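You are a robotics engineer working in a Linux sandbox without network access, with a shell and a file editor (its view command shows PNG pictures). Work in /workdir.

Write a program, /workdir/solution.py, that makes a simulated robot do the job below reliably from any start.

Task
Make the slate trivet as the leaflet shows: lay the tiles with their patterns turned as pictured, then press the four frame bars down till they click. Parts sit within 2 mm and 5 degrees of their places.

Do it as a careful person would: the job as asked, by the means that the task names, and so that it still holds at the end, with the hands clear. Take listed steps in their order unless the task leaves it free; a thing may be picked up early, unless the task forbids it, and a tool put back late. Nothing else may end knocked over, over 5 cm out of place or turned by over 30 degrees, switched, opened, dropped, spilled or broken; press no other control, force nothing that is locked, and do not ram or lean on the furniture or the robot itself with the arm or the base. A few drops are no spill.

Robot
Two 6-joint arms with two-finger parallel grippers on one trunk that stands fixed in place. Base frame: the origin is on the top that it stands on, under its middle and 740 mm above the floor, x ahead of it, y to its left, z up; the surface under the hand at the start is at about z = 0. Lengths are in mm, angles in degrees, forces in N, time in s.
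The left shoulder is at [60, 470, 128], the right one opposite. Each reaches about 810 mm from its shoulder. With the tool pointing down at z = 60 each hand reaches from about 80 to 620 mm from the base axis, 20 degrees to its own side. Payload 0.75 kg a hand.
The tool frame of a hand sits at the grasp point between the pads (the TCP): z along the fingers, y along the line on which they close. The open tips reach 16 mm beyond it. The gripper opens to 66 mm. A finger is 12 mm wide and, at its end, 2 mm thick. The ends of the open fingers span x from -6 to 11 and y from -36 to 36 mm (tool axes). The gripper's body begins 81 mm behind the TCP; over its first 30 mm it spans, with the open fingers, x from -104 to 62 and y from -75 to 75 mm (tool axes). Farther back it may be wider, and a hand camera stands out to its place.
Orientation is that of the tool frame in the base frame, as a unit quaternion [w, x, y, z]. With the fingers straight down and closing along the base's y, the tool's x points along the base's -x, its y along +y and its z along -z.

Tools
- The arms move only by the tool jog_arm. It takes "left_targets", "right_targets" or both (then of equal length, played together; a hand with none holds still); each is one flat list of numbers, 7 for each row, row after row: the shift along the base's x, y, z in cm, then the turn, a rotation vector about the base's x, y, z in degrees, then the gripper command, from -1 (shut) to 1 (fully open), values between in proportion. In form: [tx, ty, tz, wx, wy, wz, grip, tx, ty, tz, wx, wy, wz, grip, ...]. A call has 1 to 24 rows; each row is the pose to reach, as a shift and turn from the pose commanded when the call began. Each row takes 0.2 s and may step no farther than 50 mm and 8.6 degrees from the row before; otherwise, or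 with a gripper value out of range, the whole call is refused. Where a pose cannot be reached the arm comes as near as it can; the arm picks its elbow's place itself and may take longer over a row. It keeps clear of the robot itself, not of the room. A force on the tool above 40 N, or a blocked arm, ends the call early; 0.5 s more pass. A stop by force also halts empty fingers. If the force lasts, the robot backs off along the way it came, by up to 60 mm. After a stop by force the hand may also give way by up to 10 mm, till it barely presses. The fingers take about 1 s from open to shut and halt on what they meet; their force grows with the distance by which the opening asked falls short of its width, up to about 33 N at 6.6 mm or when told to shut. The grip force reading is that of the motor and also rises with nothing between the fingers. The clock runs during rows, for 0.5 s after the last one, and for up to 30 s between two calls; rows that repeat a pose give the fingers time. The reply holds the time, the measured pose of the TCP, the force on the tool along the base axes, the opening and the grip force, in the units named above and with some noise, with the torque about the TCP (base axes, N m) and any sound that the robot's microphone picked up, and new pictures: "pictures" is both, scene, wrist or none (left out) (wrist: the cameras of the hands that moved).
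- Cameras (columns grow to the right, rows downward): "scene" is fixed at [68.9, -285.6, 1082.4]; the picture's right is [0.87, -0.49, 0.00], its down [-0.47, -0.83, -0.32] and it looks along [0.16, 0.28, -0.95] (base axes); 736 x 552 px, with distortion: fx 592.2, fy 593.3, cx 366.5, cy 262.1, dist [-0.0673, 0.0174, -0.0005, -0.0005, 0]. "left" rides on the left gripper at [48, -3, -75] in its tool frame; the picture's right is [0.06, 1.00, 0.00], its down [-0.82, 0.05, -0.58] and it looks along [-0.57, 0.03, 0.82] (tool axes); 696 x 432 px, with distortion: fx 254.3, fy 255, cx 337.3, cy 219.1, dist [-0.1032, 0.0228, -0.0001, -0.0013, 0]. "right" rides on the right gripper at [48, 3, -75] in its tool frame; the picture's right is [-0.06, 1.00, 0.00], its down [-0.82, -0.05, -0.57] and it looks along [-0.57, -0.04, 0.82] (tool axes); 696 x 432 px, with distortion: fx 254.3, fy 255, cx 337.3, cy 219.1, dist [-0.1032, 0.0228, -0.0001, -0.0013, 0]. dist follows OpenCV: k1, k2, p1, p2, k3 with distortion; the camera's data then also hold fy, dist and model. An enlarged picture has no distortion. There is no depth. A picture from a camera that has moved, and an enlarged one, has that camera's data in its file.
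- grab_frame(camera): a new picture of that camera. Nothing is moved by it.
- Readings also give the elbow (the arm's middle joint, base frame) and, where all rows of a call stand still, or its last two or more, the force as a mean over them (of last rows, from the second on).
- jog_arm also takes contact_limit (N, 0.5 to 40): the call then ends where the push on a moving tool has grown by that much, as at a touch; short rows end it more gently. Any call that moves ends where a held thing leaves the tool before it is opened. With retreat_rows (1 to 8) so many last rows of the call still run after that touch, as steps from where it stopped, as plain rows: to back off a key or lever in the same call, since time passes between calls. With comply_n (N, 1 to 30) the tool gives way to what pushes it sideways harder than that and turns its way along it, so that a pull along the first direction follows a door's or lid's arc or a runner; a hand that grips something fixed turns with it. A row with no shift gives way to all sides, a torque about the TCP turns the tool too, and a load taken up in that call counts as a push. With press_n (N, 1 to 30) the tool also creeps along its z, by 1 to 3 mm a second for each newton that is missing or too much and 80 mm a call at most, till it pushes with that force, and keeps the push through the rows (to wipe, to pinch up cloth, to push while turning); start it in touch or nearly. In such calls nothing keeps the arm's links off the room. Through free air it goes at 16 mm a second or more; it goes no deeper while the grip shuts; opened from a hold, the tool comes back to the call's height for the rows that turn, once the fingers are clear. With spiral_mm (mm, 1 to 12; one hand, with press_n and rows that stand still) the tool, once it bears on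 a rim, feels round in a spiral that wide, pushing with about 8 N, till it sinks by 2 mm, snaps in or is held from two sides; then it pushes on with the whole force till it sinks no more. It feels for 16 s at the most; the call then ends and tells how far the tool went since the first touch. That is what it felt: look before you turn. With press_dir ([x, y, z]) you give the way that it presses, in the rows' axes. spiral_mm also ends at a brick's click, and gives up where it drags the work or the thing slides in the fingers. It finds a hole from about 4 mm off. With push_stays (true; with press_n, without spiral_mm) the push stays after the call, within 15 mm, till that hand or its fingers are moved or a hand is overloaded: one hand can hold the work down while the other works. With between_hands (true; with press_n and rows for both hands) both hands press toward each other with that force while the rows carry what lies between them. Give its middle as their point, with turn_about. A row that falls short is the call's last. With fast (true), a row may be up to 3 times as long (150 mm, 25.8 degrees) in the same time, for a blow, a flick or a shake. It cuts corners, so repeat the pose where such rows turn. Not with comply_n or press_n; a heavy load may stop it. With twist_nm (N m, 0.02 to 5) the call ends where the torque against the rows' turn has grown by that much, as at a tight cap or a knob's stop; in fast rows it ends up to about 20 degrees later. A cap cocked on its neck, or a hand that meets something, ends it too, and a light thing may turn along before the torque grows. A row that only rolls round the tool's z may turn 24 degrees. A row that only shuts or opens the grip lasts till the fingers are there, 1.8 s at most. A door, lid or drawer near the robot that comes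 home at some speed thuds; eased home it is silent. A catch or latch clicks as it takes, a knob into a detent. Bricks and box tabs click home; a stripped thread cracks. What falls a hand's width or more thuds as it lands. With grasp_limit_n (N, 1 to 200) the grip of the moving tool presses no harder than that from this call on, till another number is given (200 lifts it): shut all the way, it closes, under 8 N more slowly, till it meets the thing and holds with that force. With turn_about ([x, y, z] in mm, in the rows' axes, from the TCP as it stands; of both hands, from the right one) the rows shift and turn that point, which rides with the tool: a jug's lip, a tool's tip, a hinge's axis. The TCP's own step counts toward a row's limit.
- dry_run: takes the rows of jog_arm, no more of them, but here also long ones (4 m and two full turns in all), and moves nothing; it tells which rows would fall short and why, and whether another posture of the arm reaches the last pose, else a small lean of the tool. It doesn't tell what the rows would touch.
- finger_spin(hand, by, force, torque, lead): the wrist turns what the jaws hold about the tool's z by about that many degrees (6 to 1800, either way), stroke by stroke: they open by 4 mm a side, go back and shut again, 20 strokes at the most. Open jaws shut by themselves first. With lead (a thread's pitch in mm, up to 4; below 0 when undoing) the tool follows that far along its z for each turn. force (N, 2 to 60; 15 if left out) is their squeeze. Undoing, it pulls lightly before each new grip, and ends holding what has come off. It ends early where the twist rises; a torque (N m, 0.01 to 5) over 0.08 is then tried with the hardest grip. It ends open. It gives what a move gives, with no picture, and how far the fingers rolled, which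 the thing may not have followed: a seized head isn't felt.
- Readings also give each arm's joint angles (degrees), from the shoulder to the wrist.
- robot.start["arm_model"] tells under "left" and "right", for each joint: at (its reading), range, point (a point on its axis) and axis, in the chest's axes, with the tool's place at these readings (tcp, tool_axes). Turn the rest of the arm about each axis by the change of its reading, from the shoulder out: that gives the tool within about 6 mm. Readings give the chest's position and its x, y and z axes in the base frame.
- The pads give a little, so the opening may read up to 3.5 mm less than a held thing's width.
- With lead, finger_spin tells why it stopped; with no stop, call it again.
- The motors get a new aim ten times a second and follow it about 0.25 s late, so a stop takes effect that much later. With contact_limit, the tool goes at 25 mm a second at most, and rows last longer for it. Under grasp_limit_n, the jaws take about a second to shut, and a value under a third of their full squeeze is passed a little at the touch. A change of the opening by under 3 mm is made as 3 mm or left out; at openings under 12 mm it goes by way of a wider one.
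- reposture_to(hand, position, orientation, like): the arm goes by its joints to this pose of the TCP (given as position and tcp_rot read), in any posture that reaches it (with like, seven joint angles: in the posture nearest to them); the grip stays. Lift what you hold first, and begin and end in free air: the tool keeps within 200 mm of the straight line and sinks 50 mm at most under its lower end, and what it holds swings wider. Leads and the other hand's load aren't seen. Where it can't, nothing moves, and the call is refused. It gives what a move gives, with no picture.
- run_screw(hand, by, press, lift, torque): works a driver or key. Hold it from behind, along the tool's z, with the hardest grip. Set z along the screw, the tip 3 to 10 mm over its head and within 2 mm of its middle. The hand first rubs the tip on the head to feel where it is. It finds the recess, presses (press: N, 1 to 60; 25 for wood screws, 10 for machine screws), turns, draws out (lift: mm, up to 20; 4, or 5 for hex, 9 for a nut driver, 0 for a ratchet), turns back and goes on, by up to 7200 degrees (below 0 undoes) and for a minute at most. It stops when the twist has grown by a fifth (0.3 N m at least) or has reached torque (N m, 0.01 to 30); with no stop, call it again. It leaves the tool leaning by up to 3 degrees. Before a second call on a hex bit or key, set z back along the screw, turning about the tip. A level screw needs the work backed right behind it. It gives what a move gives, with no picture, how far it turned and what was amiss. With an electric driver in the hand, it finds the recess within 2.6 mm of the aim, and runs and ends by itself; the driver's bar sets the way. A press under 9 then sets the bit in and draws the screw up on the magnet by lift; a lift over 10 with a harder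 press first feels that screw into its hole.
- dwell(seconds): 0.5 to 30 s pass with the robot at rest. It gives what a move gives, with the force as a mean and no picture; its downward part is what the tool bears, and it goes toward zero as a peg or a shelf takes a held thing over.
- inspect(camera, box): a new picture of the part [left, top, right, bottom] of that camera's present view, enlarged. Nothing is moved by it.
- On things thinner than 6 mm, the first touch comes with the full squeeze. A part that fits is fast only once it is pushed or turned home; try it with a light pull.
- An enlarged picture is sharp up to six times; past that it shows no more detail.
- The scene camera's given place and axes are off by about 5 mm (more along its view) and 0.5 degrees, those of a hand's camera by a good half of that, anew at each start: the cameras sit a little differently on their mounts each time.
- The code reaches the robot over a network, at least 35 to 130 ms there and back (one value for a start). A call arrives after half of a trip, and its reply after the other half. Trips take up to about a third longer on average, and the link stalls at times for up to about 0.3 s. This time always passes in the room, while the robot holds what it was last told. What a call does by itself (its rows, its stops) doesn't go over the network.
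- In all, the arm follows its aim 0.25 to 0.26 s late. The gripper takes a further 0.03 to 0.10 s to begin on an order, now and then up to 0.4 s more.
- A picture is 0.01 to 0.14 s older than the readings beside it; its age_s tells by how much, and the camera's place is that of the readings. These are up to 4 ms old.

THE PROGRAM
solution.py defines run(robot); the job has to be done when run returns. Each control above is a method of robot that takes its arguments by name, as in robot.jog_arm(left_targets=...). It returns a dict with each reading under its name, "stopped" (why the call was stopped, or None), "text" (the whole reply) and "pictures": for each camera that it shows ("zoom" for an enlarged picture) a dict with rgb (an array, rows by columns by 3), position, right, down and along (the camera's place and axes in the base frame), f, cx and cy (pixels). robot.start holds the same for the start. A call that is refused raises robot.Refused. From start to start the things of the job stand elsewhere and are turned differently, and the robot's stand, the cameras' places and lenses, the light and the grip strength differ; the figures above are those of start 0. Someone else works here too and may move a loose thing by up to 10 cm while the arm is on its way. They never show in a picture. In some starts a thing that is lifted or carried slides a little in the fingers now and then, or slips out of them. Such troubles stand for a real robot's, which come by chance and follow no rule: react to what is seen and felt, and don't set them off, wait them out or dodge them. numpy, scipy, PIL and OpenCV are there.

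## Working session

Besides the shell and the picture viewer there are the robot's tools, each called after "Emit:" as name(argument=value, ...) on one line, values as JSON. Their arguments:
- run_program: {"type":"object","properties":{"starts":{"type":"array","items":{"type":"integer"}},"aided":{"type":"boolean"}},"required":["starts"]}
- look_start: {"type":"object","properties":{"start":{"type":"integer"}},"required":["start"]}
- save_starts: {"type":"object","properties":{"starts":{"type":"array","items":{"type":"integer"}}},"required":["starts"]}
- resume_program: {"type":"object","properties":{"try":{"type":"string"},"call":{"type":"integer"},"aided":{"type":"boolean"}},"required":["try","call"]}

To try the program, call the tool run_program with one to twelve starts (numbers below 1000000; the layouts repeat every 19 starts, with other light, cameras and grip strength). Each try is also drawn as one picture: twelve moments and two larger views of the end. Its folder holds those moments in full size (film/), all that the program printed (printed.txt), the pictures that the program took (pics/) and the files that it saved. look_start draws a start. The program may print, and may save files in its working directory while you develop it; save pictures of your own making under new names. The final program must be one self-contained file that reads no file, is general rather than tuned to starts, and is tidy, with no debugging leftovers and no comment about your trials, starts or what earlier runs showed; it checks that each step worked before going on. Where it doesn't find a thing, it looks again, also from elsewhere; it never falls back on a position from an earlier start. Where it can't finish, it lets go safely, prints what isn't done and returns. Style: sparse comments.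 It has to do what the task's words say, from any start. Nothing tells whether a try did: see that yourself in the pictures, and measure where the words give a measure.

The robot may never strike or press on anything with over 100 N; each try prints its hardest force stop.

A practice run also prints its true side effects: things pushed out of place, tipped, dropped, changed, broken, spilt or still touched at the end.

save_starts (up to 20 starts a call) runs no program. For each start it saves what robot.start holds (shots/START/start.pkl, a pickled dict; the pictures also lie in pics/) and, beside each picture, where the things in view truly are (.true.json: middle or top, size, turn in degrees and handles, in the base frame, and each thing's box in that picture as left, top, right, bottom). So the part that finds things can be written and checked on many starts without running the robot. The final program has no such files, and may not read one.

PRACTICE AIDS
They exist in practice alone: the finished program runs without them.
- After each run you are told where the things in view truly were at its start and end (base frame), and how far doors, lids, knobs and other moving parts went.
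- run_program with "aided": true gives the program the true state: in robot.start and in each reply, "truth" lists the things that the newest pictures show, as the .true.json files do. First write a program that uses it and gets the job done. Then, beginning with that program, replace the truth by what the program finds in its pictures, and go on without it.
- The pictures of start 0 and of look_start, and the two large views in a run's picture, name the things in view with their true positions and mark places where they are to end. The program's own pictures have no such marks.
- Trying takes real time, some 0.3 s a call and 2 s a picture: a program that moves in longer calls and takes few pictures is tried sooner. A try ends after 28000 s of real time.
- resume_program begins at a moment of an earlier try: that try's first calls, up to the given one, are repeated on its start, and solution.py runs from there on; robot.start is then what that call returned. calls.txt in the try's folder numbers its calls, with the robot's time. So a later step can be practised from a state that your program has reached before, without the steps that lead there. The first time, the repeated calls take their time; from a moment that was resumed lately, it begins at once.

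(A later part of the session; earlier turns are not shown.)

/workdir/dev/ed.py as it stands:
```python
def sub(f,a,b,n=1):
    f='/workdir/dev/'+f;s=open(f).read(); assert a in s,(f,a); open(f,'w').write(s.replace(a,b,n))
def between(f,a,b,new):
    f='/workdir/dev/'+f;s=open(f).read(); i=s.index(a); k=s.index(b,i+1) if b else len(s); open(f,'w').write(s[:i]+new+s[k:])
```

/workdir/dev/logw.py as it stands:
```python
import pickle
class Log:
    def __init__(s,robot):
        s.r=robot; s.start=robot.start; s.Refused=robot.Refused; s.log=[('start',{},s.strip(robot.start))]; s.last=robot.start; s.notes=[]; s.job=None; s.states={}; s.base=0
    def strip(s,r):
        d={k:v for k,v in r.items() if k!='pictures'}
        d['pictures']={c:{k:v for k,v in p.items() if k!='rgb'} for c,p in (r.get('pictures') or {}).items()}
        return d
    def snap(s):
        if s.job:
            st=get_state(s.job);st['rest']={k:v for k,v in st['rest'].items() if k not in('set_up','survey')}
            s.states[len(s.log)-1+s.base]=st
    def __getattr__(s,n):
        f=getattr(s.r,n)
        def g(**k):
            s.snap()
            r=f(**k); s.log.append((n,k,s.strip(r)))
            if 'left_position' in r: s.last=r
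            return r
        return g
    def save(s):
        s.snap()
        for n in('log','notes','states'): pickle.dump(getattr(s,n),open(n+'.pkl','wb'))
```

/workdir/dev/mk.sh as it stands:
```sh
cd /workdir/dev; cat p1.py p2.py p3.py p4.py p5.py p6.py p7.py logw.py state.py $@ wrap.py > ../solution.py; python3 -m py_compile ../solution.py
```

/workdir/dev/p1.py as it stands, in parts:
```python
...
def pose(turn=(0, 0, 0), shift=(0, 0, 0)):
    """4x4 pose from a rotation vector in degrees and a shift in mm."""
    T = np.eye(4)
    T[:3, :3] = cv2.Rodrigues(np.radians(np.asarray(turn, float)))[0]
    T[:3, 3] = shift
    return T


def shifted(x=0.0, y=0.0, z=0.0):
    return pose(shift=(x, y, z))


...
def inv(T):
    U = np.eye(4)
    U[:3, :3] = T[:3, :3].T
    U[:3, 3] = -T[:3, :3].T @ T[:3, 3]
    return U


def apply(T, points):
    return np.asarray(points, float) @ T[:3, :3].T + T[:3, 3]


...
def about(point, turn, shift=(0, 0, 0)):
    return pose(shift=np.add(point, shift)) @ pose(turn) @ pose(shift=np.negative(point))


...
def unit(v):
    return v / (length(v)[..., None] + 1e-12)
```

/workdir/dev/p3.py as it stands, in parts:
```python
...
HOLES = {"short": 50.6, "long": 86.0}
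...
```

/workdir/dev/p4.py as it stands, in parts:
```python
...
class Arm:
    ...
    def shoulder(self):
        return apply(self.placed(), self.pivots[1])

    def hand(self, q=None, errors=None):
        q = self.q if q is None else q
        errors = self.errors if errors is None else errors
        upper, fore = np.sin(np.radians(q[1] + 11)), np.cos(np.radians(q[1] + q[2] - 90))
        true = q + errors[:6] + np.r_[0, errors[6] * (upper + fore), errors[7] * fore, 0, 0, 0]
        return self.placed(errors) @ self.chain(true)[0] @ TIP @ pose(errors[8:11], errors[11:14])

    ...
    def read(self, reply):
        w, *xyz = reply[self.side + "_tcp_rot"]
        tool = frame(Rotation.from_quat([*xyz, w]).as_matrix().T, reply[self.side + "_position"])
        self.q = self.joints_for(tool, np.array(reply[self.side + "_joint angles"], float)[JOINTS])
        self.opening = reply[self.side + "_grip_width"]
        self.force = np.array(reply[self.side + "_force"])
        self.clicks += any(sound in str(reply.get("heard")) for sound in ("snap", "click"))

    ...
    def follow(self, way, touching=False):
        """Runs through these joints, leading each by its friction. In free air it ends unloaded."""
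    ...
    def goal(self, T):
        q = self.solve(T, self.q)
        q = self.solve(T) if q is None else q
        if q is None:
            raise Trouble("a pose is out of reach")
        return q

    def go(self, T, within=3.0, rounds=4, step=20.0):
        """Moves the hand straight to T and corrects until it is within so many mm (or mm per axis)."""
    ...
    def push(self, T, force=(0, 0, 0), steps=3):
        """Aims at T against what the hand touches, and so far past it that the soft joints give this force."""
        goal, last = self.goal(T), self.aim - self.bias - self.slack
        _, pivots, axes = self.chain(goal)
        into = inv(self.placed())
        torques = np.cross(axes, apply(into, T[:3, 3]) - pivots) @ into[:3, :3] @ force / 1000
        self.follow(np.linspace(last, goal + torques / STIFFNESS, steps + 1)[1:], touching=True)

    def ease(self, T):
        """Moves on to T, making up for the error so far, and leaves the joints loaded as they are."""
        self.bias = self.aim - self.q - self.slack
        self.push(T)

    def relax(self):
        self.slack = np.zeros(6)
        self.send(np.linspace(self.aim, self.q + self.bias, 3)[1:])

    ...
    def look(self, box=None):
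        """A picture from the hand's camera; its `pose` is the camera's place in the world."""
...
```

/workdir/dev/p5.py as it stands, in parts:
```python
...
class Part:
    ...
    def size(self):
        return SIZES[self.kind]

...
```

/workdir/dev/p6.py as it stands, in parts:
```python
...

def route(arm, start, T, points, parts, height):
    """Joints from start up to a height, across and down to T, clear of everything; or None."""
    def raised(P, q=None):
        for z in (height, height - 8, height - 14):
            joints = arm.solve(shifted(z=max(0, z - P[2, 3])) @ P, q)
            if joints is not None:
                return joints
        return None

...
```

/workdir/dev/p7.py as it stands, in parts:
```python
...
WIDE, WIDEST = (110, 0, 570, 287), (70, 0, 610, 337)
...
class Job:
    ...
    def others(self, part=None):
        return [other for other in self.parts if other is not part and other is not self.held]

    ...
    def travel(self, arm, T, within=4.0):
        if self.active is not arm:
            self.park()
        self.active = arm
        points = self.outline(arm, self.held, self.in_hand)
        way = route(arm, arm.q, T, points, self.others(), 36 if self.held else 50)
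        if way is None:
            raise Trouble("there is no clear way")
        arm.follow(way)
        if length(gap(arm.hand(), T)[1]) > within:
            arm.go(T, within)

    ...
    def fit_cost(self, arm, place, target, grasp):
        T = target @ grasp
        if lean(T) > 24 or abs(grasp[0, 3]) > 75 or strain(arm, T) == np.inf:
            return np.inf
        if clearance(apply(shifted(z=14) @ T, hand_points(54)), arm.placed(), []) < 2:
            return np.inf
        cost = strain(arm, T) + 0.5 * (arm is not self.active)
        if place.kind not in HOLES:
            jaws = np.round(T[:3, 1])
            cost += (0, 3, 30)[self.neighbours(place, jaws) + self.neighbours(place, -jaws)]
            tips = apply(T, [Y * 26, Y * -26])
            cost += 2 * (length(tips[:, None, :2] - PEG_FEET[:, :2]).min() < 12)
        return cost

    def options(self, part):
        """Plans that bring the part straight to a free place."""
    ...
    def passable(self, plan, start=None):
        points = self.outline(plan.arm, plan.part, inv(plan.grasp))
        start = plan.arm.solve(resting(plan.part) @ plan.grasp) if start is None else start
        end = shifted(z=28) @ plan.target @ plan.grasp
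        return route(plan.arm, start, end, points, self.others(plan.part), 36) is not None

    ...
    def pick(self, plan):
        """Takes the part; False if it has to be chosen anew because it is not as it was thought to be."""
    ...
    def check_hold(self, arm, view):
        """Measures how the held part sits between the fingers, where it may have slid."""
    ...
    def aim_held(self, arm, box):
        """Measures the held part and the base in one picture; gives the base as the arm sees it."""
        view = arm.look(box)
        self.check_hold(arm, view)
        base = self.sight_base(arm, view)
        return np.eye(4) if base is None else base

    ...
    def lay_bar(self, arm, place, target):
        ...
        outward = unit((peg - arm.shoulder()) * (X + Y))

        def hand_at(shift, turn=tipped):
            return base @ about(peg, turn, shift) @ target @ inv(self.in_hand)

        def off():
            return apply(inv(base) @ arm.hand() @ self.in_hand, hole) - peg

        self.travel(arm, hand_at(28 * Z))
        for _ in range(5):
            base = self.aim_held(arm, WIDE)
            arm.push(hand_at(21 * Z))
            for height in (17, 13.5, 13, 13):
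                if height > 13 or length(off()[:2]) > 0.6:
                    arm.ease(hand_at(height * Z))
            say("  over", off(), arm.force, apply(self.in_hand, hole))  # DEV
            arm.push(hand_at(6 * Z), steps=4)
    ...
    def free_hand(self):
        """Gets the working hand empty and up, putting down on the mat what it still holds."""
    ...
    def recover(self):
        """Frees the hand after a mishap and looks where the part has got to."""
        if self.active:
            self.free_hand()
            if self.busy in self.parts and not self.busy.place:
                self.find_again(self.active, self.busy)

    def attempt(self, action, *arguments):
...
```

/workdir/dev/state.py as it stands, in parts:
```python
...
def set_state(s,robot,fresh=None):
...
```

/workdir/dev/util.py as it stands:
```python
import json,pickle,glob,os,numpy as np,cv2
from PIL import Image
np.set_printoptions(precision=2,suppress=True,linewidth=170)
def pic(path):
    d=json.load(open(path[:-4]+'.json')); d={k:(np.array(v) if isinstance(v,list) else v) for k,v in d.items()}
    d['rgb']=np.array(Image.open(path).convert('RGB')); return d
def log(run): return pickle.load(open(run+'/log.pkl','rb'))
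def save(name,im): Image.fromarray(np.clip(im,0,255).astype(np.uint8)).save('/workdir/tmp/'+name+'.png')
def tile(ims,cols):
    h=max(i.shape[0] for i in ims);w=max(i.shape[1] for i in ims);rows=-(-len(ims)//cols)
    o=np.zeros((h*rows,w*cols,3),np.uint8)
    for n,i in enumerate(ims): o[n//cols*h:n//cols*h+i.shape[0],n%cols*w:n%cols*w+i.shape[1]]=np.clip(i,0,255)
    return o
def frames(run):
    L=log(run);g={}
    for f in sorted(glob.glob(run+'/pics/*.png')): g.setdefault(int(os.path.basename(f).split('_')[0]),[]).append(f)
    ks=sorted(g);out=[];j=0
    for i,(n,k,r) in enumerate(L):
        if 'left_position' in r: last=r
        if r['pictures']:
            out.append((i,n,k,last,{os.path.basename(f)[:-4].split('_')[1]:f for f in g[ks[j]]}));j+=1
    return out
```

```bash
cd /workdir/runs/017_start32; grep -v "base\|  part\|hold" say.txt | cut -c1-170
```

```text
[508] TAKE short left 1.3 [ 22.32 386.57  -8.38] 8 grasp [0. 0. 0.] [-30.6   0.    0. ] 28.0 to [  0.  114.4   6. ] True
[515] found again short [ 54.93 466.6  -14.19] [32.19 81.42] 2 18
[515] TAKE short right 1.4 [  -5.67 -337.12   -3.04] 2 grasp [0. 0. 0.] [-30.6   0.    0. ] 28.0 to [   0.  -114.4    6. ] True
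[523]   grasp [-0.   -0.17 -0.41  0.26 -0.88  0.56] [ 0.5  0.1 -0.8]
[524]   width 15.6 [ 0.   -0.17 -0.52  0.26 -0.67  0.55] [ 1.   0.9 -0.5]
[531]   over [-0.2   0.3  13.03] [0.9 1.4 0.8] [-21.48  -0.42  -6.79]
[532]   down [-0.61  0.64  8.96] [-1.3 -1.9  6.9]
[533]   wiggle [-0.37  0.47  7.62] [-2.8 -4.3  3.1]
[534]   wiggle [-0.41  0.54  7.52] [-2.6 -6.   4.2]
[535]   wiggle [-0.29  0.6   7.52] [-3.  -3.2  5.9]
[536]   threaded [0.2  1.   9.96]
[543]   over [ 0.33 -0.1  13.63] [0.1 0.2 0.6] [-22.13  -0.16  -4.76]
[544]   down [-0.93 -0.3   6.66] [0.9 0.3 1. ]
[545]   threaded [-0.51 -0.31  8.57]
[554]   over [ 0.11 -0.09 11.89] [ 0.3  0.2 -0.4] [-22.15  -0.16  -4.97]
[555]   down [ 0.32  2.43 10.31] [-1.3 -2.8  7.1]
[556]   wiggle [0.31 1.98 8.34] [-2.6 -5.2  1.8]
[557]   wiggle [0.35 2.06 8.32] [-1.7 -5.6  1.8]
[558]   wiggle [0.25 2.04 8.31] [-2.6 -4.   0. ]
[559]   threaded [ 0.14  1.87 11.64]
[566]   over [ 0.12  0.19 13.94] [0.3 0.2 1.2] [-22.44  -0.35  -3.56]
[567]   down [-0.22  0.33  6.52] [0.2 0.6 1.9]
[568]   threaded [-0.23 -0.13  8.42]
[577]   over [-0.33 -0.81 12.67] [ 0.4  2.3 -0.3] [-22.19   0.07  -0.66]
[578]   down [-0.86  0.5   8.03] [0.3 0.  1.6]
[579]   wiggle [-0.4  -0.    5.41] [-1.2 -1.9 -1.7]
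[580]   threaded [ 0.01 -0.19  5.19]
[581]   level [ 0.04  0.03 -0.15 -0.23  0.05  5.38] [-2.3 -2.1  0.6]
[587] PEGS short [-0.01  0.47  1.81 -0.01 -0.04  2.29]
[590]   press 2 [ 0.21 -0.01 -0.16  0.14  0.59  2.51] [-0.7 -2.7 12.5] False
[591]   press 6 [ 0.39 -0.16 -0.13  0.24  0.46  1.76] [ 0.  -1.8 19.4] True
[595] PEGS short [-0.01  0.35  1.03 -0.01  0.46  1.4 ]
[595] TAKE short left 2.1 [ 54.93 466.6  -14.19] 2 grasp [0. 0. 0.] [-30.6   0.    0. ] 28.0 to [  0.  114.4   6. ] True
[605]   grasp [ 0.08 -0.2   0.12  0.53  0.54 -0.16] [-0.5  0.6 -1.3]
[606]   width 15.6 [ 0.08 -0.19  0.01  0.63  0.55 -0.16] [ 1.9  0.  -0.1]
[607] TROUBLE the left arm was stopped: stopped in row 19 (left hand): the held thing left the tool; the commanded pose is now the measured one
[610] found again short [ 15.72 185.72  -3.78] [ 8.86 56.16] 0 71
[610] TAKE short left 0.3 [ 15.72 185.72  -3.78] 0 grasp [0. 0. 0.] [-30.6   0.    0. ] 28.0 to [  0.  114.4   6. ] True
[617]   grasp [ 0.02  0.27 -0.12 -1.11 -0.54 -0.44] [-0.2 -0.7 -0.3]
[618]   width 15.6 [ 0.02  0.27 -0.12 -1.01 -0.44 -0.34] [ 0.9 -0.3  0.8]
[624]   over [-0.19  0.08 13.73] [-0.5 -0.7  1.4] [-20.51  -0.22  -5.7 ]
[625]   down [-0.07 -0.93  8.34] [0.1 2.  8.7]
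[626]   wiggle [-0.6  -0.23  5.07] [-1.2  2.4  0.4]
[627]   threaded [-1.   -0.11  8.48]
[636]   over [ 1.32  0.05 13.38] [ 2.2 -2.8 -1. ] [-20.87  -0.1   -4.82]
[637]   down [2.36 0.41 9.35] [-1.1  2.   6.5]
[638]   wiggle [2.46 0.21 7.73] [-1.7  3.   1.6]
[639]   wiggle [ 2.73 -0.28  7.67] [-1.2  1.2  3.3]
[640]   wiggle [-0.36 -0.89  7.15] [-2.3  3.3 -0.2]
[641]   threaded [ 0.12 -1.23 10.26]
[650]   over [ 1.62 -2.14 14.02] [-1.4  1.5  0.5] [-21.24  -0.05  -2.26]
[651]   down [ 2.19 -2.23  9.5 ] [0.4 2.1 6.8]
[652]   wiggle [ 1.98 -2.28  7.99] [-0.4  2.3  0.6]
[653]   wiggle [ 2.5  -2.71  8.  ] [-1.3  0.7  1. ]
[654]   wiggle [ 1.46 -1.9   7.97] [-0.5  3.2  0.8]
[655]   threaded [ 0.32 -1.98 12.96]
[664]   over [ 0.62  0.57 12.86] [-0.5  2.  -0.9] [-20.5   -0.12   1.18]
[665]   down [ 1.46 -0.81  9.25] [-1.1  2.7  8.9]
[666]   wiggle [ 1.57 -0.64  8.57] [-2.2  3.1  4.7]
[667]   wiggle [ 1.54 -0.68  8.51] [-2.8  3.4  4.3]
[668]   wiggle [0.56 0.15 5.15] [0.2 2.3 0.2]
[669]   threaded [-0.15 -0.24  7.74]
[670]   level [ 0.46  0.   -0.43  0.15 -0.91  5.6 ] [-2.3  4.1  3.9]
[676] PEGS short [-0.04  0.59  2.52 -0.04  0.62  2.58]
[679]   press 2 [ 0.12 -0.02 -0.03 -0.87  0.44  2.08] [-2.8  2.5 16.3] True
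[680]   press 6 [-0.2  -0.03 -0.03 -0.85  0.47  2.08] [-2.4  2.9 20.3] True
[684] PEGS short [ 0.06 -0.01  1.25  0.06  0.15  1.51]
[684] TAKE long right 21.4 [-205.15  -47.14  -14.5 ] 1 grasp [ 0. 30.  0.] [72.   0.   1.5] 23.0 to [-150.  -20.   -4.] False
[701]   grasp [ 0.08  0.2  -0.11 -0.09  0.46 -0.28] [0.  0.2 0. ]
[702]   width 15.6 [ 0.11 -0.09 -0.17  0.72  0.69 -0.18] [0.  0.1 0.7]
[710] TAKE long right 0.3 [-148.98  -19.93   -4.  ] 0 grasp [  0.   0. 180.] [66. -0.  0.] 28.0 to [-88.45   0.     6.  ] True
[719]   grasp [ 0.14  0.03  0.32 -0.69  0.71  0.26] [-1.2 -1.1  0.2]
[720]   width 15.6 [ 0.14  0.19  0.23 -0.93  0.77  0.32] [-0.7 -1.1 -0.6]
[726]   over [ 0.39  0.37 15.32] [0.  0.6 4.8] [-22.28  -0.22  -2.68]
[727]   down [-0.17  1.3  11.96] [-0.3 -0.6 12.5]
[728]   wiggle [ 0.48  2.64 11.77] [ 0.4 -2.1  5.5]
[729]   wiggle [-0.18  1.94 11.72] [ 0.  -2.5  3.9]
[730]   wiggle [ 0.07  1.91 11.54] [-1.3 -3.4  6.2]
[731]   threaded [-0.86  2.8  12.72]
[740]   over [-0.08  0.65 11.28] [ 0.8  3.2 -0.5] [-21.35  -0.16  -2.46]
[741]   down [1.26 0.36 6.43] [0.4 0.7 0.8]
[742]   threaded [0.07 0.96 6.6 ]
[743]   level [ 0.41 -0.1  -0.16  1.45  0.02  5.05] [-0.9 -5.   0. ]
[749] PEGS long [ 0.62 -0.04  2.07 -0.02 -0.04  2.45]
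[752]   press 2 [ 0.07  0.   -0.12 -0.37 -0.77  3.49] [-0.3 -2.4 10.2] False
[753]   press 6 [ 0.3   0.01  0.01 -0.39 -0.61  3.2 ] [-0.7  0.2 18.3] False
[754]   press 10 [ 0.2  -0.22  0.03 -0.74 -0.8   2.27] [-0.8 -1.8 23.6] True
[758] PEGS long [ 0.39 -0.13  0.82 -0.21 -0.13  1.02]
[786] survey 16 Counter()
[786] TAKE long left 3.8 [-171.85  274.56   -9.96] 2 grasp [0. 0. 0.] [72.  0.  0.] 28.0 to [88.45  0.    6.  ] True
[793]   grasp [ 0.14  0.11  0.51 -1.06 -0.23  0.07] [ 0.8 -1.2 -0.3]
[794]   width 15.6 [ 0.04 -0.01  0.05 -0.92 -0.23  0.29] [ 0.5 -2.2 -0.3]
[795] TROUBLE the left arm was stopped: stopped in row 17 (left hand): the arm was blocked; the commanded pose is now the measured one
[805] found again long [-52.47 178.4   -6.44] [-2.55 -1.77] 2 57
[805] TAKE long left 1.2 [-52.47 178.4   -6.44] 2 grasp [0. 0. 0.] [-66.   0.   0.] 28.0 to [88.45  0.    6.  ] True
[813]   grasp [-0.16 -0.04 -0.43  0.05  0.4   0.37] [-0.5 -0.2 -0.1]
[814]   width 15.6 [-0.05  0.08 -0.2  -0.48  1.11  0.57] [-0.2  0.1 -1. ]
[815] TROUBLE the left arm was stopped: stopped in row 7 (left hand): the held thing left the tool; the commanded pose is now the measured one
[818] found again long [-50.38 177.83  -8.74] [-21.12  19.9 ] 3 52
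[818] TAKE long left 1.2 [-50.38 177.83  -8.74] 3 grasp [0. 0. 0.] [-66.   0.   0.] 28.0 to [88.45  0.    6.  ] True
[824]   grasp [-0.19 -0.1   0.05 -0.13  0.05  0.57] [ 0.7  0.7 -0.2]
[825]   width 15.6 [-0.08 -0.1   0.05  0.37  0.29  0.67] [-1.7  0.6 -1.2]
[834]   over [-0.38 -1.16 13.25] [-0.9 -1.4  3.6] [-21.97  -0.1   -5.63]
[835]   down [ 0.11 -1.36 10.42] [-2.   1.3 13.8]
[836]   wiggle [ 0.73 -1.57 10.22] [-3.8  1.6  7.7]
[837]   wiggle [ 1.12 -1.65 10.06] [-3.7  2.5  6.5]
[838]   wiggle [ 1.18 -1.55  9.94] [-5.3  5.5  7.9]
[839]   threaded [-0.02 -1.45 12.42]
[846]   over [ 0.36 -0.34 16.04] [-3.4  2.1  0.5] [-22.26  -0.09  -3.83]
[847]   down [ 1.18 -1.05 11.39] [-0.2 -0.7  3.3]
[848]   wiggle [ 1.25 -0.43  8.35] [-2.7  1.4 -0.4]
[849]   wiggle [ 1.13 -0.38  7.34] [-1.2  0.8  0. ]
[850]   wiggle [ 1.06 -0.45  6.43] [ 0.7  1.6 -1.3]
[851]   threaded [-0.08 -0.21  8.75]
[859]   over [-0.24 -0.1  13.5 ] [-2.8  1.5  3.3] [-22.03  -0.26   0.55]
[860]   down [ 0.27 -1.15 10.87] [-2.   2.1 12.2]
[861]   wiggle [ 1.41 -0.74  3.88] [-0.5  0.5  0.8]
[862]   threaded [0.46 1.44 5.46]
[863]   level [-0.28 -0.09 -0.03  1.24  0.76  4.68] [-1.4  0.5 -0.2]
[868] PEGS long [ 0.39 -0.11  2.24 -0.08 -0.11  1.93]
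[871]   press 2 [-0.14  0.01 -0.05 -0.18  0.54  3.5 ] [ 0.7  0.4 12.4] True
[872]   press 6 [-0.48 -0.1  -0.05 -0.13  0.45  3.35] [ 0.8  0.3 19. ] True
[876] PEGS long [-0.37  0.22  2.07 -0.35  0.22  2.1 ]
[881] SEAT rust [52. 26.] [-0.48  0.47 -0.1 ] [-0.29 -0.59 -0.77] [-0.37 -0.77 -0.76 -1.17]
[885] SEAT rust [ 52. -26.] [-0.06  0.26  0.29] [-0.32 -0.18 -0.34] [-0.42 -0.21 -0.47 -0.26]
[890] SEAT corner [ 52. -78.] [-0.06  0.28 -0.06] [ 0.12  0.41 -0.01] [-0.1   0.13 -0.15  0.08]
[895] SEAT gray [  0. -78.] [ 0.11  0.47 -0.05] [-0.05  0.39 -0.15] [ 0.    0.1  -0.39 -0.3 ]
[899] SEAT corner [-52. -78.] [ 0.08  0.24 -0.09] [0.39 0.45 0.8 ] [0.86 0.93 0.66 0.73]
[903] SEAT rust [-52. -26.] [-0.18  0.54 -0.04] [ 0.41 -0.26 -0.18] [ 0.12 -0.03 -0.33 -0.48]
[905] TROUBLE a laid tile is not to be seen
[909] found again rust [-51.07  25.34   2.89] [ 0.57 -1.07] 6 36
[913] SEAT rust [-52.  26.] [-0.76 -0.11 -0.16] [0.55 0.43 0.09] [ 0.36 -0.27  0.45 -0.18]
[917] SEAT corner [-52.  78.] [-0.61 -0.51 -0.49] [ 0.22 -0.35 -0.13] [-0.6  -0.17 -0.1   0.34]
[923] SEAT gray [ 0. 78.] [ 0.86  0.64 -0.08] [ 0.62 -0.41  0.2 ] [ 0.82  0.29  0.1  -0.43]
[929] SEAT corner [52. 78.] [-0.32  0.69  0.01] [-0.58  0.37 -0.05] [-0.48 -0.21  0.11  0.37]
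[931] END
```

```bash
cd /workdir/dev; cat > c8.py <<'E'
from lib import *
run='/workdir/runs/017_start32'
L=log(run);S=pickle.load(open(run+'/states.pkl','rb'))
for i,(n,k,r) in enumerate(L):
    if r.get('heard'): print(508+i,r['heard'])
for i in (794,795,796,797,798):
    n,k,r=L[i-508];print(i,n,r['left_position'],r['left_joint angles'],r['left_force'],r['left_grip_width'],r['time_s']);
print(np.reshape(L[795-508][1]['left_targets'],(-1,7)));print(L[795-508][2]['text'])
j=set_state(S[794],None);print(j.arms[0].limits)
E
python3 c8.py; grep hold /workdir/runs/017_start32/say.txt | cut -c1-130 | head -24
```

```text
591 snap
679 snap
754 snap
795 pop
797 snap
794 jog_arm [188.0, 331.9, 31.8] [47.6, -17.1, 0.0, 149.1, -0.6, 49.0, 48.2] [0.5, -2.2, -0.3] 15.6 1441.8
795 jog_arm [313.6, 207.0, 51.2] [46.6, 13.6, 0.0, 107.7, -1.0, 64.2, 93.9] [4.4, 2.2, -0.2] 28.9 1445.7
796 jog_arm [313.1, 207.5, 51.0] [46.6, 13.5, 0.0, 107.9, -1.0, 64.2, 93.7] [3.4, 3.7, -0.5] 28.6 1446.7
797 jog_arm [305.4, 229.8, 63.3] [43.2, 6.9, 0.0, 114.5, 2.3, 60.9, 44.6] [1.5, -0.4, 0.1] 15.6 1450.5
798 jog_arm [308.4, 234.7, 59.8] [43.4, 6.9, 0.0, 115.2, 0.0, 60.0, 43.0] [1.2, -0.6, 0.1] 15.6 1451.9
[[  0.16  -0.22   1.29  -0.58  -0.45  -0.07  -0.79]
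 [  0.14  -0.23   2.25  -0.6   -0.41  -0.07  -0.79]
 [  0.13  -0.22   3.21  -0.59  -0.4   -0.07  -0.79]
 [  0.13  -0.22   4.18  -0.58  -0.39  -0.07  -0.79]
 [  1.44  -1.51   3.75  -0.13   0.1    6.38  -0.79]
 [  2.7   -2.82   3.73  -0.27   0.07  12.37  -0.79]
 [  3.95  -4.13   3.7   -0.39   0.06  18.36  -0.79]
 [  5.2   -5.44   3.67  -0.5    0.07  24.34  -0.79]
 [  6.35  -6.65   3.65  -0.24   0.29  30.32  -0.79]
 [  7.59  -7.96   3.62  -0.32   0.32  36.3   -0.79]
 [  8.83  -9.27   3.59  -0.38   0.36  42.27  -0.79]
 [ 10.06 -10.58   3.56  -0.43   0.42  48.24  -0.79]
 [ 11.29 -11.9    3.53  -0.47   0.5   54.2   -0.79]
 [ 12.51 -13.22   3.49  -0.48   0.59  60.16  -0.79]
 [ 13.74 -14.54   3.46  -0.48   0.7   66.12  -0.79]
 [ 14.96 -15.87   3.43  -0.46   0.82  72.07  -0.79]
 [ 16.17 -17.2    3.4   -0.42   0.96  78.01  -0.79]
 [ 17.39 -18.54   3.36  -0.35   1.11  83.95  -0.79]
 [ 18.6  -19.88   3.33  -0.27   1.27  89.89  -0.79]
 [ 18.57 -19.84   3.07  -0.33   1.26  89.87  -0.79]]
time_s: 1445.7
left_position: [313.6, 207.0, 51.2]
left_tcp_rot: [-0.009, -0.397, 0.916, 0.048]
left_force: [4.4, 2.2, -0.2]
left_wrist_torque: [0.12, 0.08, -0.58]
left_grip_width: 28.9
left_grasp_force: 28.4
left_joint angles: [46.6, 13.6, 0.0, 107.7, -1.0, 64.2, 93.9]
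left_elbow: [147.9, 377.0, 406.0]
right_position: [262.3, -421.7, 240.2]
right_tcp_rot: [-0.02, 0.001, 0.999, 0.039]
right_force: [-0.4, -0.5, 0.4]
right_wrist_torque: [-0.01, 0.01, 0.04]
right_grip_width: 66.0
right_grasp_force: 0.0
right_joint angles: [8.8, -27.7, 0.0, 114.3, 4.9, 95.0, 9.1]
right_elbow: [-26.1, -483.2, 420.9]
left joints allow a turn about the tool's z of: [270.0, -70.0]
chest position: [0.1, 0.1, 128.1]
chest axes: [[1.0, 0.0, 0.0], [0.0, 1.0, 0.0], [0.0, 0.0, 1.0]]
heard: pop
stops so far: 1
stopped in row 17 (left hand): the arm was blocked; the commanded pose is now the measured one
[[-175.  175.]
 [-104.   70.]
 [   2.  178.]
 [-175.  175.]
 [-105.  126.]
 [-175.  175.]]
[527]   hold 0.82 28 [ 0.02 -0.75  0.56 -1.28  0.07  0.37] [0.4  0.85 0.1  0.08 0.07 0.45] 15.6
[536]   hold 0.9 29 [-0.05  3.6  -0.34  0.94 -0.05 -0.81] [0.4  0.81 0.09 0.12 0.06 0.39] 15.6
[540]   hold 0.8 30 [-0.01  0.73 -0.15 -1.23 -0.13 -0.98] [0.4  0.85 0.09 0.11 0.07 0.47] 15.6
[545]   hold 1.0 29 [0.03 0.56 0.04 0.52 0.08 1.29] [0.4  0.77 0.09 0.11 0.06 0.37] 15.6
[549]   hold 0.8 30 [-0.   -0.55 -0.06 -0.54 -0.1  -1.51] [0.4  0.83 0.09 0.12 0.07 0.47] 15.6
[559]   hold 1.0 37 [0.01 3.84 0.31 0.14 0.19 0.07] [0.39 0.47 0.09 0.07 0.06 0.32] 15.6
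[563]   hold 0.8 30 [ 0.02 -1.74  0.12 -0.37  0.01 -0.53] [0.4  0.8  0.09 0.13 0.07 0.46] 15.6
[568]   hold 1.0 37 [-0.02  1.87 -0.17  0.38 -0.03  0.47] [0.39 0.48 0.08 0.07 0.06 0.32] 15.6
[572]   hold 0.86 37 [-0.07  0.61 -0.26 -0.15  0.06  0.23] [0.4  0.5  0.09 0.09 0.07 0.33] 15.6
[580]   hold 0.99 37 [ 0.11 -0.74  0.3   0.33  0.04  0.36] [0.39 0.5  0.08 0.09 0.07 0.32] 15.6
[620]   hold 0.89 27 [ 0.01  0.45  0.46 -1.55  0.19 -0.35] [0.4  0.93 0.1  0.12 0.07 0.44] 15.6
[627]   hold 0.99 35 [-0.05  3.24 -0.36  0.33 -0.25  0.45] [0.4  0.56 0.1  0.08 0.07 0.37] 15.6
[631]   hold 0.93 28 [-0.   -0.83 -0.01 -0.49  0.06 -1.7 ] [0.4  0.93 0.1  0.16 0.08 0.42] 15.6
[641]   hold 0.99 35 [-0.04  4.94 -0.09  0.88 -0.11 -1.3 ] [0.39 0.52 0.08 0.1  0.06 0.34] 15.6
[645]   hold 0.87 37 [ 0.01 -0.08 -0.01 -1.12  0.06 -0.45] [0.39 0.52 0.08 0.1  0.07 0.39] 15.6
[655]   hold 0.97 43 [ 0.03  5.72  0.13 -0.51 -0.13 -0.  ] [0.38 0.17 0.07 0.09 0.06 0.23] 15.6
[659]   hold 0.92 43 [-0.05 -0.44 -0.07  0.98  0.12 -1.24] [0.39 0.2  0.07 0.15 0.08 0.26] 15.6
[669]   hold 0.8 45 [ 0.03  1.72 -0.02 -0.16 -0.29  1.03] [0.38 0.28 0.07 0.14 0.07 0.24] 15.6
[722]   hold 0.91 22 [ 0.01  3.34 -0.44 -1.3  -0.88 -1.42] [0.4  0.94 0.1  0.26 0.07 0.54] 15.6
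[731]   hold 1.0 23 [ 0.    2.01  0.15  0.72  0.27 -2.15] [0.4  0.84 0.1  0.27 0.08 0.51] 15.6
[735]   hold 0.88 24 [ 0.03  1.04  0.07  0.13  0.13 -2.22] [0.4  0.79 0.09 0.28 0.08 0.52] 15.6
[742]   hold 1.0 23 [-0.   -0.44  0.01 -0.07  0.02  0.73] [0.4  0.84 0.1  0.27 0.07 0.5 ] 15.6
[829]   hold 0.85 27 [-0.01  1.03  0.09 -1.49  0.05 -0.55] [0.4  0.83 0.09 0.08 0.07 0.47] 15.6
[839]   hold 0.89 27 [-0.    1.73 -0.11  1.35 -0.24 -0.2 ] [0.4  0.85 0.09 0.24 0.07 0.54] 15.6
```

```bash
cd /workdir/dev; python3 - <<'E'
from ed import *
sub('p6.py','def route(arm','''def carrying_height(part, grasp):
    """High enough for the far end of a part that sags in the fingers."""
    return 36 + 0.15 * (part.size[0] / 2 + abs(grasp[0, 3])) * (part.kind in HOLES)


def route(arm''')
sub('p6.py','for z in (height, height - 8, height - 14):','for z in np.linspace(height, 22 + (height - 36) / 2, 4):')
sub('p7.py','''        way = route(arm, arm.q, T, points, self.others(), 36 if self.held else 50)''','''        height = carrying_height(self.held, inv(self.in_hand)) if self.held else 50
        way = route(arm, arm.q, T, points, self.others(), height)''')
sub('p7.py','self.others(plan.part), 36) is not None','self.others(plan.part), carrying_height(plan.part, plan.grasp)) is not None')
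sub('p7.py','self.travel(arm, hand_at(28 * Z))','self.travel(arm, hand_at(32 * Z))')
sub('p7.py','abs(grasp[0, 3]) > 75','abs(grasp[0, 3]) > 90')
E
cat > x1.py <<'E'

def grasps(part):
    hole=HOLES[part.kind]
    return [((pitch/13)**2, pose(Z*yaw)@pose(Y*pitch,(o,0,abs(pitch)/20))) for yaw in (0,180) for o in (3-hole,hole+3) for pitch in (-10,0,10)]
def trial(j,part,place,N):
    for _ in range(4):
        plan=next(filter(j.passable,[p for p in j.options(part) if p.place is place]))
        if not j.pick(plan): continue
        arm,target=plan.arm,plan.target
        try: j.travel(arm,shifted(z=34)@target@inv(j.in_hand));break
        except Trouble as e: print(e);j.busy=part;j.recover()
    span = 2 * HOLES[place.kind]
    holes = np.array([X, -X]) * span / 2 - Z * part.size[2] / 2
    hole = holes[abs(apply(j.in_hand, holes)[:, 0] + 10).argmin()]
    peg, base = apply(target, hole), np.eye(4)
    tipped = np.degrees(9 / span) * unit(np.cross(Z, peg - target[:3, 3]))
    radial = unit((peg - arm.shoulder()) * (X + Y));tang=np.cross(Z,radial)
    def hand_at(shift, turn=tipped): return base @ about(peg, turn, shift) @ target @ inv(j.in_hand)
    def off(): return apply(inv(base) @ arm.hand() @ j.in_hand, hole) - peg
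    def f(): o=off();return f'({o@radial:.1f} {o@tang:.1f} {o[2]:.1f} {arm.force[2]:.0f}N)'
    rng=np.random.default_rng(0)
    print(part.kind,arm.side,place.T[:2,3])
    for n in range(N):
        arm.go(hand_at(25*Z),3,step=8)
        base=j.aim_held(arm,WIDE);e=np.r_[rng.normal(size=2)*0.8,0];s=f'{n%2} {apply(j.in_hand,hole)} '
        arm.push(hand_at(20*Z+e))
        for h in (16.5,13.5): arm.ease(hand_at(h*Z+e))
        s+=f()
        if n%2==0:
            arm.push(hand_at(6.5*Z+e),steps=4);s+=' > '+f()
            for r0,r1 in ((2,3.5),(3.5,5)):
                if off()[2]<7.5: break
                a=np.radians(np.arange(16)*60.);r=np.linspace(r0,r1,16)
                way=[arm.goal(hand_at(5.5*Z+e+k*(radial*np.cos(b)+tang*np.sin(b)))) for b,k in zip(a,r)]+[arm.goal(hand_at(5.5*Z+e))]
                arm.follow(way,touching=True);s+=' ~ '+f()
        else:
            r=j.robot.jog_arm(**{arm.side+'_targets':[0,0,0,0,0,0,arm.grip/33-1]*6},press_n=2,spiral_mm=4)
            q0=arm.q;arm.read(r);arm.aim=arm.aim+arm.q-q0;s+=' S '+f()+str(r['stopped'])+r['text'].split('chest axes')[1].split('\n',1)[1].replace('\n',' ')[:200]
        j.check_hold(arm,arm.look(WIDE));s+=' = '+f()
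        print(s);arm.relax()
        arm.go(shifted(z=14)@arm.hand(),6,step=5)
    j.free_hand()
def experiment(j):
    p=[p for p in j.parts if p.kind=='short' and p.T[0,3]<-100][0];p.kind='long';p.T=pose(Z*0,(-170,274.5,-4))
    for part,place in ((p,j.places[15]),([p for p in j.parts if p.kind=='short' and p.T[1,3]<-100][0],j.places[12])):
        if not j.attempt(trial,j,part,place,16): j.recover()
E
sh mk.sh R.py x1.py
```

```text
(no output)
```

Emit:
resume_program(try="015_start32", call=508)

```text
start 32: the program crashed; ended at 1049 s after 66 calls; force stops 0; side effects: trivet long0 is still touched; picture: runs/018_start32/film.png
truly, at the start (base frame, mm): corner tile middle [135.0, -20.0, 17.0], turned -160.0 degrees; rust tile middle [73.0, 224.0, 11.0], turned -172.0 degrees; rust tile middle [205.0, -227.0, 17.0], turned 171.0 degrees; corner tile middle [283.0, -352.0, 5.0], turned 155.0 degrees; gray tile middle [389.0, 311.0, 17.0], turned -130.0 degrees; half sun tile middle [410.0, -280.0, 13.0], turned 10.0 degrees; half sun tile middle [288.0, 243.0, 17.0], turned -103.0 degrees; gray tile middle [228.0, -124.0, 17.0], turned 106.0 degrees; corner tile middle [278.0, -227.0, 17.0], turned -74.0 degrees; rust tile middle [390.0, 219.0, 17.0], turned 124.0 degrees; rust tile middle [360.0, -207.0, 17.0], turned 41.0 degrees; corner tile middle [170.0, 258.0, 17.0], turned 176.0 degrees; long frame bar middle [112.0, 323.0, 18.0], turned 0.0 degrees; long frame bar middle [76.0, 4.0, 6.0], turned -90.0 degrees; short frame bar middle [303.0, 433.0, 16.0], turned 140.0 degrees; short frame bar middle [275.0, -285.0, 18.0], turned -90.0 degrees
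truly, at the end (base frame, mm): corner tile middle [230.0, 126.0, 27.0], turned -90.0 degrees; rust tile middle [231.0, 75.0, 27.0], turned 180.0 degrees; rust tile middle [231.0, 23.0, 27.0], turned -180.0 degrees; corner tile middle [334.0, -28.0, 27.0], turned 90.0 degrees; gray tile middle [283.0, 126.0, 27.0], turned 180.0 degrees; half sun tile middle [282.0, 23.0, 27.0], turned 90.0 degrees; half sun tile middle [282.0, 75.0, 27.0], turned -90.0 degrees; gray tile middle [282.0, -29.0, 27.0], turned 90.0 degrees; corner tile middle [230.0, -28.0, 27.0], turned 0.0 degrees; rust tile middle [333.0, 74.0, 27.0], turned 90.0 degrees; rust tile middle [333.0, 23.0, 27.0], turned 90.0 degrees; corner tile middle [334.0, 126.0, 27.0], turned 180.0 degrees; long frame bar middle [362.0, 44.0, 47.0], turned 90.0 degrees; long frame bar middle [76.0, 4.0, 6.0], turned -90.0 degrees; short frame bar middle [302.0, 434.0, 15.0], turned 139.0 degrees; short frame bar middle [275.0, -285.0, 18.0], turned -90.0 degrees
long left [88.45  0.  ]
0 [-3.09 -0.13 -6.42] (1.0 -0.5 13.3 -0N) > (1.7 -0.1 12.1 14N) ~ (2.7 0.0 12.3 9N) ~ (1.8 1.9 12.1 9N) = (2.2 3.9 12.0 9N)
1 [-2.97 -0.08 -6.31] (0.2 0.7 13.3 1N) S (0.0 -1.4 8.9 1N)stopped in row 6 (left hand): it sank and bears again, or is held from two sides; the commanded pose is now the measured onestopped in row 6 (left hand): it sank and bears again, or is held from two sides; the commanded pose is now the measured one = (0.4 0.3 8.9 1N)
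0 [-2.86 -0.14 -6.43] (-1.7 0.1 11.8 -0N) > (-0.4 -0.8 7.0 0N) = (-0.0 0.7 7.0 0N)
1 [-3.92 -0.01 -4.9 ] (-0.2 1.0 13.5 5N) S (0.4 -2.1 4.0 1N)stopped in row 6 (left hand): it sank and bears again, or is held from two sides; the commanded pose is now the measured onestopped in row 6 (left hand): it sank and bears again, or is held from two sides; the commanded pose is now the measured one = (0.2 0.4 2.7 1N)
0 [-3.4  -0.04 -5.52] (-1.0 -1.6 12.0 1N) > (-0.6 -1.6 5.9 1N) = (-0.5 0.3 4.9 1N)
Traceback (most recent call last):
  File "solution.py", line 1810, in run
    if 'experiment' in globals(): experiment(j)
                                  ~~~~~~~~~~^^^
  File "solution.py", line 1793, in experiment
    if not j.attempt(trial,j,part,place,16): j.recover()
           ~~~~~~~~~^^^^^^^^^^^^^^^^^^^^^^^
  File "solution.py", line 1662, in attempt
    action(*arguments)
    ~~~~~~^^^^^^^^^^^^
  File "solution.py", line 1785, in trial
    q0=arm.q;arm.read(r);arm.aim=arm.aim+arm.q-q0;s+=' S '+f()+str(r['stopped'])+r['text'].split('chest axes')[1].split('\n',1)[1].replace('\n',' ')[:200]
                                                                                 ~~~~~~~~~~~~~~~~~~~~~~~~~~~~~~~~~~~~~~~~~~~~~~^^^
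IndexError: list index out of range
```

```bash
cd /workdir/dev; python3 - <<'E'
from ed import *
between('x1.py',"            q0=arm.q;arm.read(r)","        j.check_hold","""            q0=arm.q;arm.read(r);arm.aim=arm.aim+arm.q-q0
            if r['stopped']: arm.aim, arm.slack, arm.bias = arm.q, np.zeros(6), np.zeros(6)
            s+=' S '+f()+str(r['stopped'])[24:90]+' '+str(r['time_s'])+('' if r['stopped'] else r['text'][-250:])
""")
sub('x1.py','if n%2==0:','if n%4==0:')
sub('x1.py',"s=f'{n%2} ","s=f'{n%4} ")
sub('x1.py','size=2)*0.8','size=2)*1.2')
E
sh mk.sh R.py x1.py
```

```text
(no output)
```

Emit:
resume_program(try="015_start32", call=508)

```text
start 32: the program ran to its end; ended at 1665 s after 349 calls; force stops 0; side effects: none; picture: runs/019_start32/film.png
truly, at the start (base frame, mm): corner tile middle [135.0, -20.0, 17.0], turned -160.0 degrees; rust tile middle [73.0, 224.0, 11.0], turned -172.0 degrees; rust tile middle [205.0, -227.0, 17.0], turned 171.0 degrees; corner tile middle [283.0, -352.0, 5.0], turned 155.0 degrees; gray tile middle [389.0, 311.0, 17.0], turned -130.0 degrees; half sun tile middle [410.0, -280.0, 13.0], turned 10.0 degrees; half sun tile middle [288.0, 243.0, 17.0], turned -103.0 degrees; gray tile middle [228.0, -124.0, 17.0], turned 106.0 degrees; corner tile middle [278.0, -227.0, 17.0], turned -74.0 degrees; rust tile middle [390.0, 219.0, 17.0], turned 124.0 degrees; rust tile middle [360.0, -207.0, 17.0], turned 41.0 degrees; corner tile middle [170.0, 258.0, 17.0], turned 176.0 degrees; long frame bar middle [112.0, 323.0, 18.0], turned 0.0 degrees; long frame bar middle [76.0, 4.0, 6.0], turned -90.0 degrees; short frame bar middle [303.0, 433.0, 16.0], turned 140.0 degrees;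 short frame bar middle [275.0, -285.0, 18.0], turned -90.0 degrees
truly, at the end (base frame, mm): corner tile middle [230.0, 126.0, 27.0], turned -90.0 degrees; rust tile middle [231.0, 75.0, 27.0], turned -180.0 degrees; rust tile middle [231.0, 23.0, 27.0], turned 180.0 degrees; corner tile middle [333.0, -29.0, 27.0], turned 90.0 degrees; gray tile middle [282.0, 125.0, 27.0], turned 180.0 degrees; half sun tile middle [282.0, 23.0, 27.0], turned 90.0 degrees; half sun tile middle [281.0, 75.0, 27.0], turned -90.0 degrees; gray tile middle [281.0, -29.0, 27.0], turned 90.0 degrees; corner tile middle [230.0, -28.0, 27.0], turned 0.0 degrees; rust tile middle [333.0, 74.0, 27.0], turned 90.0 degrees; rust tile middle [333.0, 23.0, 27.0], turned 90.0 degrees; corner tile middle [333.0, 126.0, 27.0], turned -180.0 degrees; long frame bar middle [135.0, 52.0, 18.0], turned 91.0 degrees; long frame bar middle [76.0, 4.0, 6.0], turned -90.0 degrees; short frame bar middle [299.0, 439.0, 15.0], turned 136.0 degrees; short frame bar middle [254.0, -131.0, 18.0], turned -90.0 degrees
r is held from two sides; the com 1419.4 = (-0.3 0.7 3.9 -1N)
0 [-4.81  0.02 -3.73] (-1.4 0.8 14.5 1N) > (-1.6 -0.2 12.9 15N) ~ (-0.4 1.0 5.8 -1N) = (-0.5 0.8 5.7 -1N)
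1 [-5.15  0.24 -2.99] (-0.9 0.3 13.6 0N) S (-0.1 1.1 3.9 -2N)hand): it sank and bears again, or is held from two sides; the com 1447.9 = (-0.3 0.8 3.4 -2N)
2 [-4.8  -0.03 -3.95] (-0.5 3.5 14.2 1N) S (-4.6 12.2 11.8 2N) 1466.2w: [114.1, -319.9, 389.1]
right joints allow a turn about the tool's z of: [100.0, -250.0]
the right tool went since the first touch: [-9.7, -0.5, -0.4]
chest position: [0.1, 0.1, 128.1]
chest axes: [[1.0, 0.0, 0.0], [0.0, 1.0, 0.0], [0.0, 0.0, 1.0]] = (-4.5 12.2 12.5 2N)
3 [-5.2   0.23 -3.09] (-1.4 1.5 14.6 0N) S (-0.0 1.1 3.8 -0N)hand): it sank and bears again, or is held from two sides; the com 1479.3 = (-0.3 1.2 4.1 -0N)
0 [-5.27  0.17 -3.51] (-0.9 0.3 13.9 0N) > (-0.5 1.6 9.0 1N) ~ (-0.2 1.1 6.6 0N) = (-0.2 1.3 7.2 0N)
1 [-4.93  0.28 -3.05] (0.4 0.8 12.5 0N) S (0.8 1.2 2.7 1N)hand): it sank and bears again, or is held from two sides; the com 1512.8 = (0.5 1.6 2.4 1N)
2 [-4.71  0.21 -3.45] (1.5 1.0 13.5 0N) S (1.4 2.0 2.0 2N) 1541.6ow: [122.1, -308.9, 381.1]
right joints allow a turn about the tool's z of: [100.0, -250.0]
the right tool went since the first touch: [-0.7, 1.2, -0.6]
chest position: [0.1, 0.1, 128.1]
chest axes: [[1.0, 0.0, 0.0], [0.0, 1.0, 0.0], [0.0, 0.0, 1.0]] = (1.3 1.3 1.8 2N)
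3 [-4.43  0.07 -4.46] (0.5 1.5 14.3 1N) S (0.6 0.0 2.0 0N)hand): it sank and bears again, or is held from two sides; the com 1557.2 = (0.0 0.8 2.9 0N)
0 [-4.53  0.11 -4.37] (0.9 -0.7 12.7 2N) > (2.0 0.3 10.6 11N) ~ (0.2 0.3 4.5 -0N) = (0.1 -0.3 3.6 -0N)
1 [-4.21  0.07 -4.78] (-1.7 1.5 14.7 0N) S (2.4 -0.5 10.9 -0N) 1600.1lbow: [116.2, -312.9, 385.0]
right joints allow a turn about the tool's z of: [100.0, -250.0]
the right tool went since the first touch: [3.4, 2.2, 0.3]
chest position: [0.1, 0.1, 128.1]
chest axes: [[1.0, 0.0, 0.0], [0.0, 1.0, 0.0], [0.0, 0.0, 1.0]] = (2.0 -0.2 11.4 -0N)
2 [-5.66  0.3  -2.87] (0.2 1.4 13.5 1N) S (-0.4 0.9 4.8 -0N)hand): it sank and bears again, or is held from two sides; the com 1617.8 = (-0.2 1.1 5.2 -0N)
3 [-5.79  0.41 -2.43] (-1.0 1.8 13.7 0N) S (-1.0 1.3 4.3 -2N) 1646.5bow: [111.8, -316.0, 387.0]
right joints allow a turn about the tool's z of: [90.0, -250.0]
the right tool went since the first touch: [0.0, -1.4, -1.1]
chest position: [0.1, 0.1, 128.1]
chest axes: [[1.0, 0.0, 0.0], [0.0, 1.0, 0.0], [0.0, 0.0, 1.0]] = (-1.1 1.5 4.4 -2N)
```

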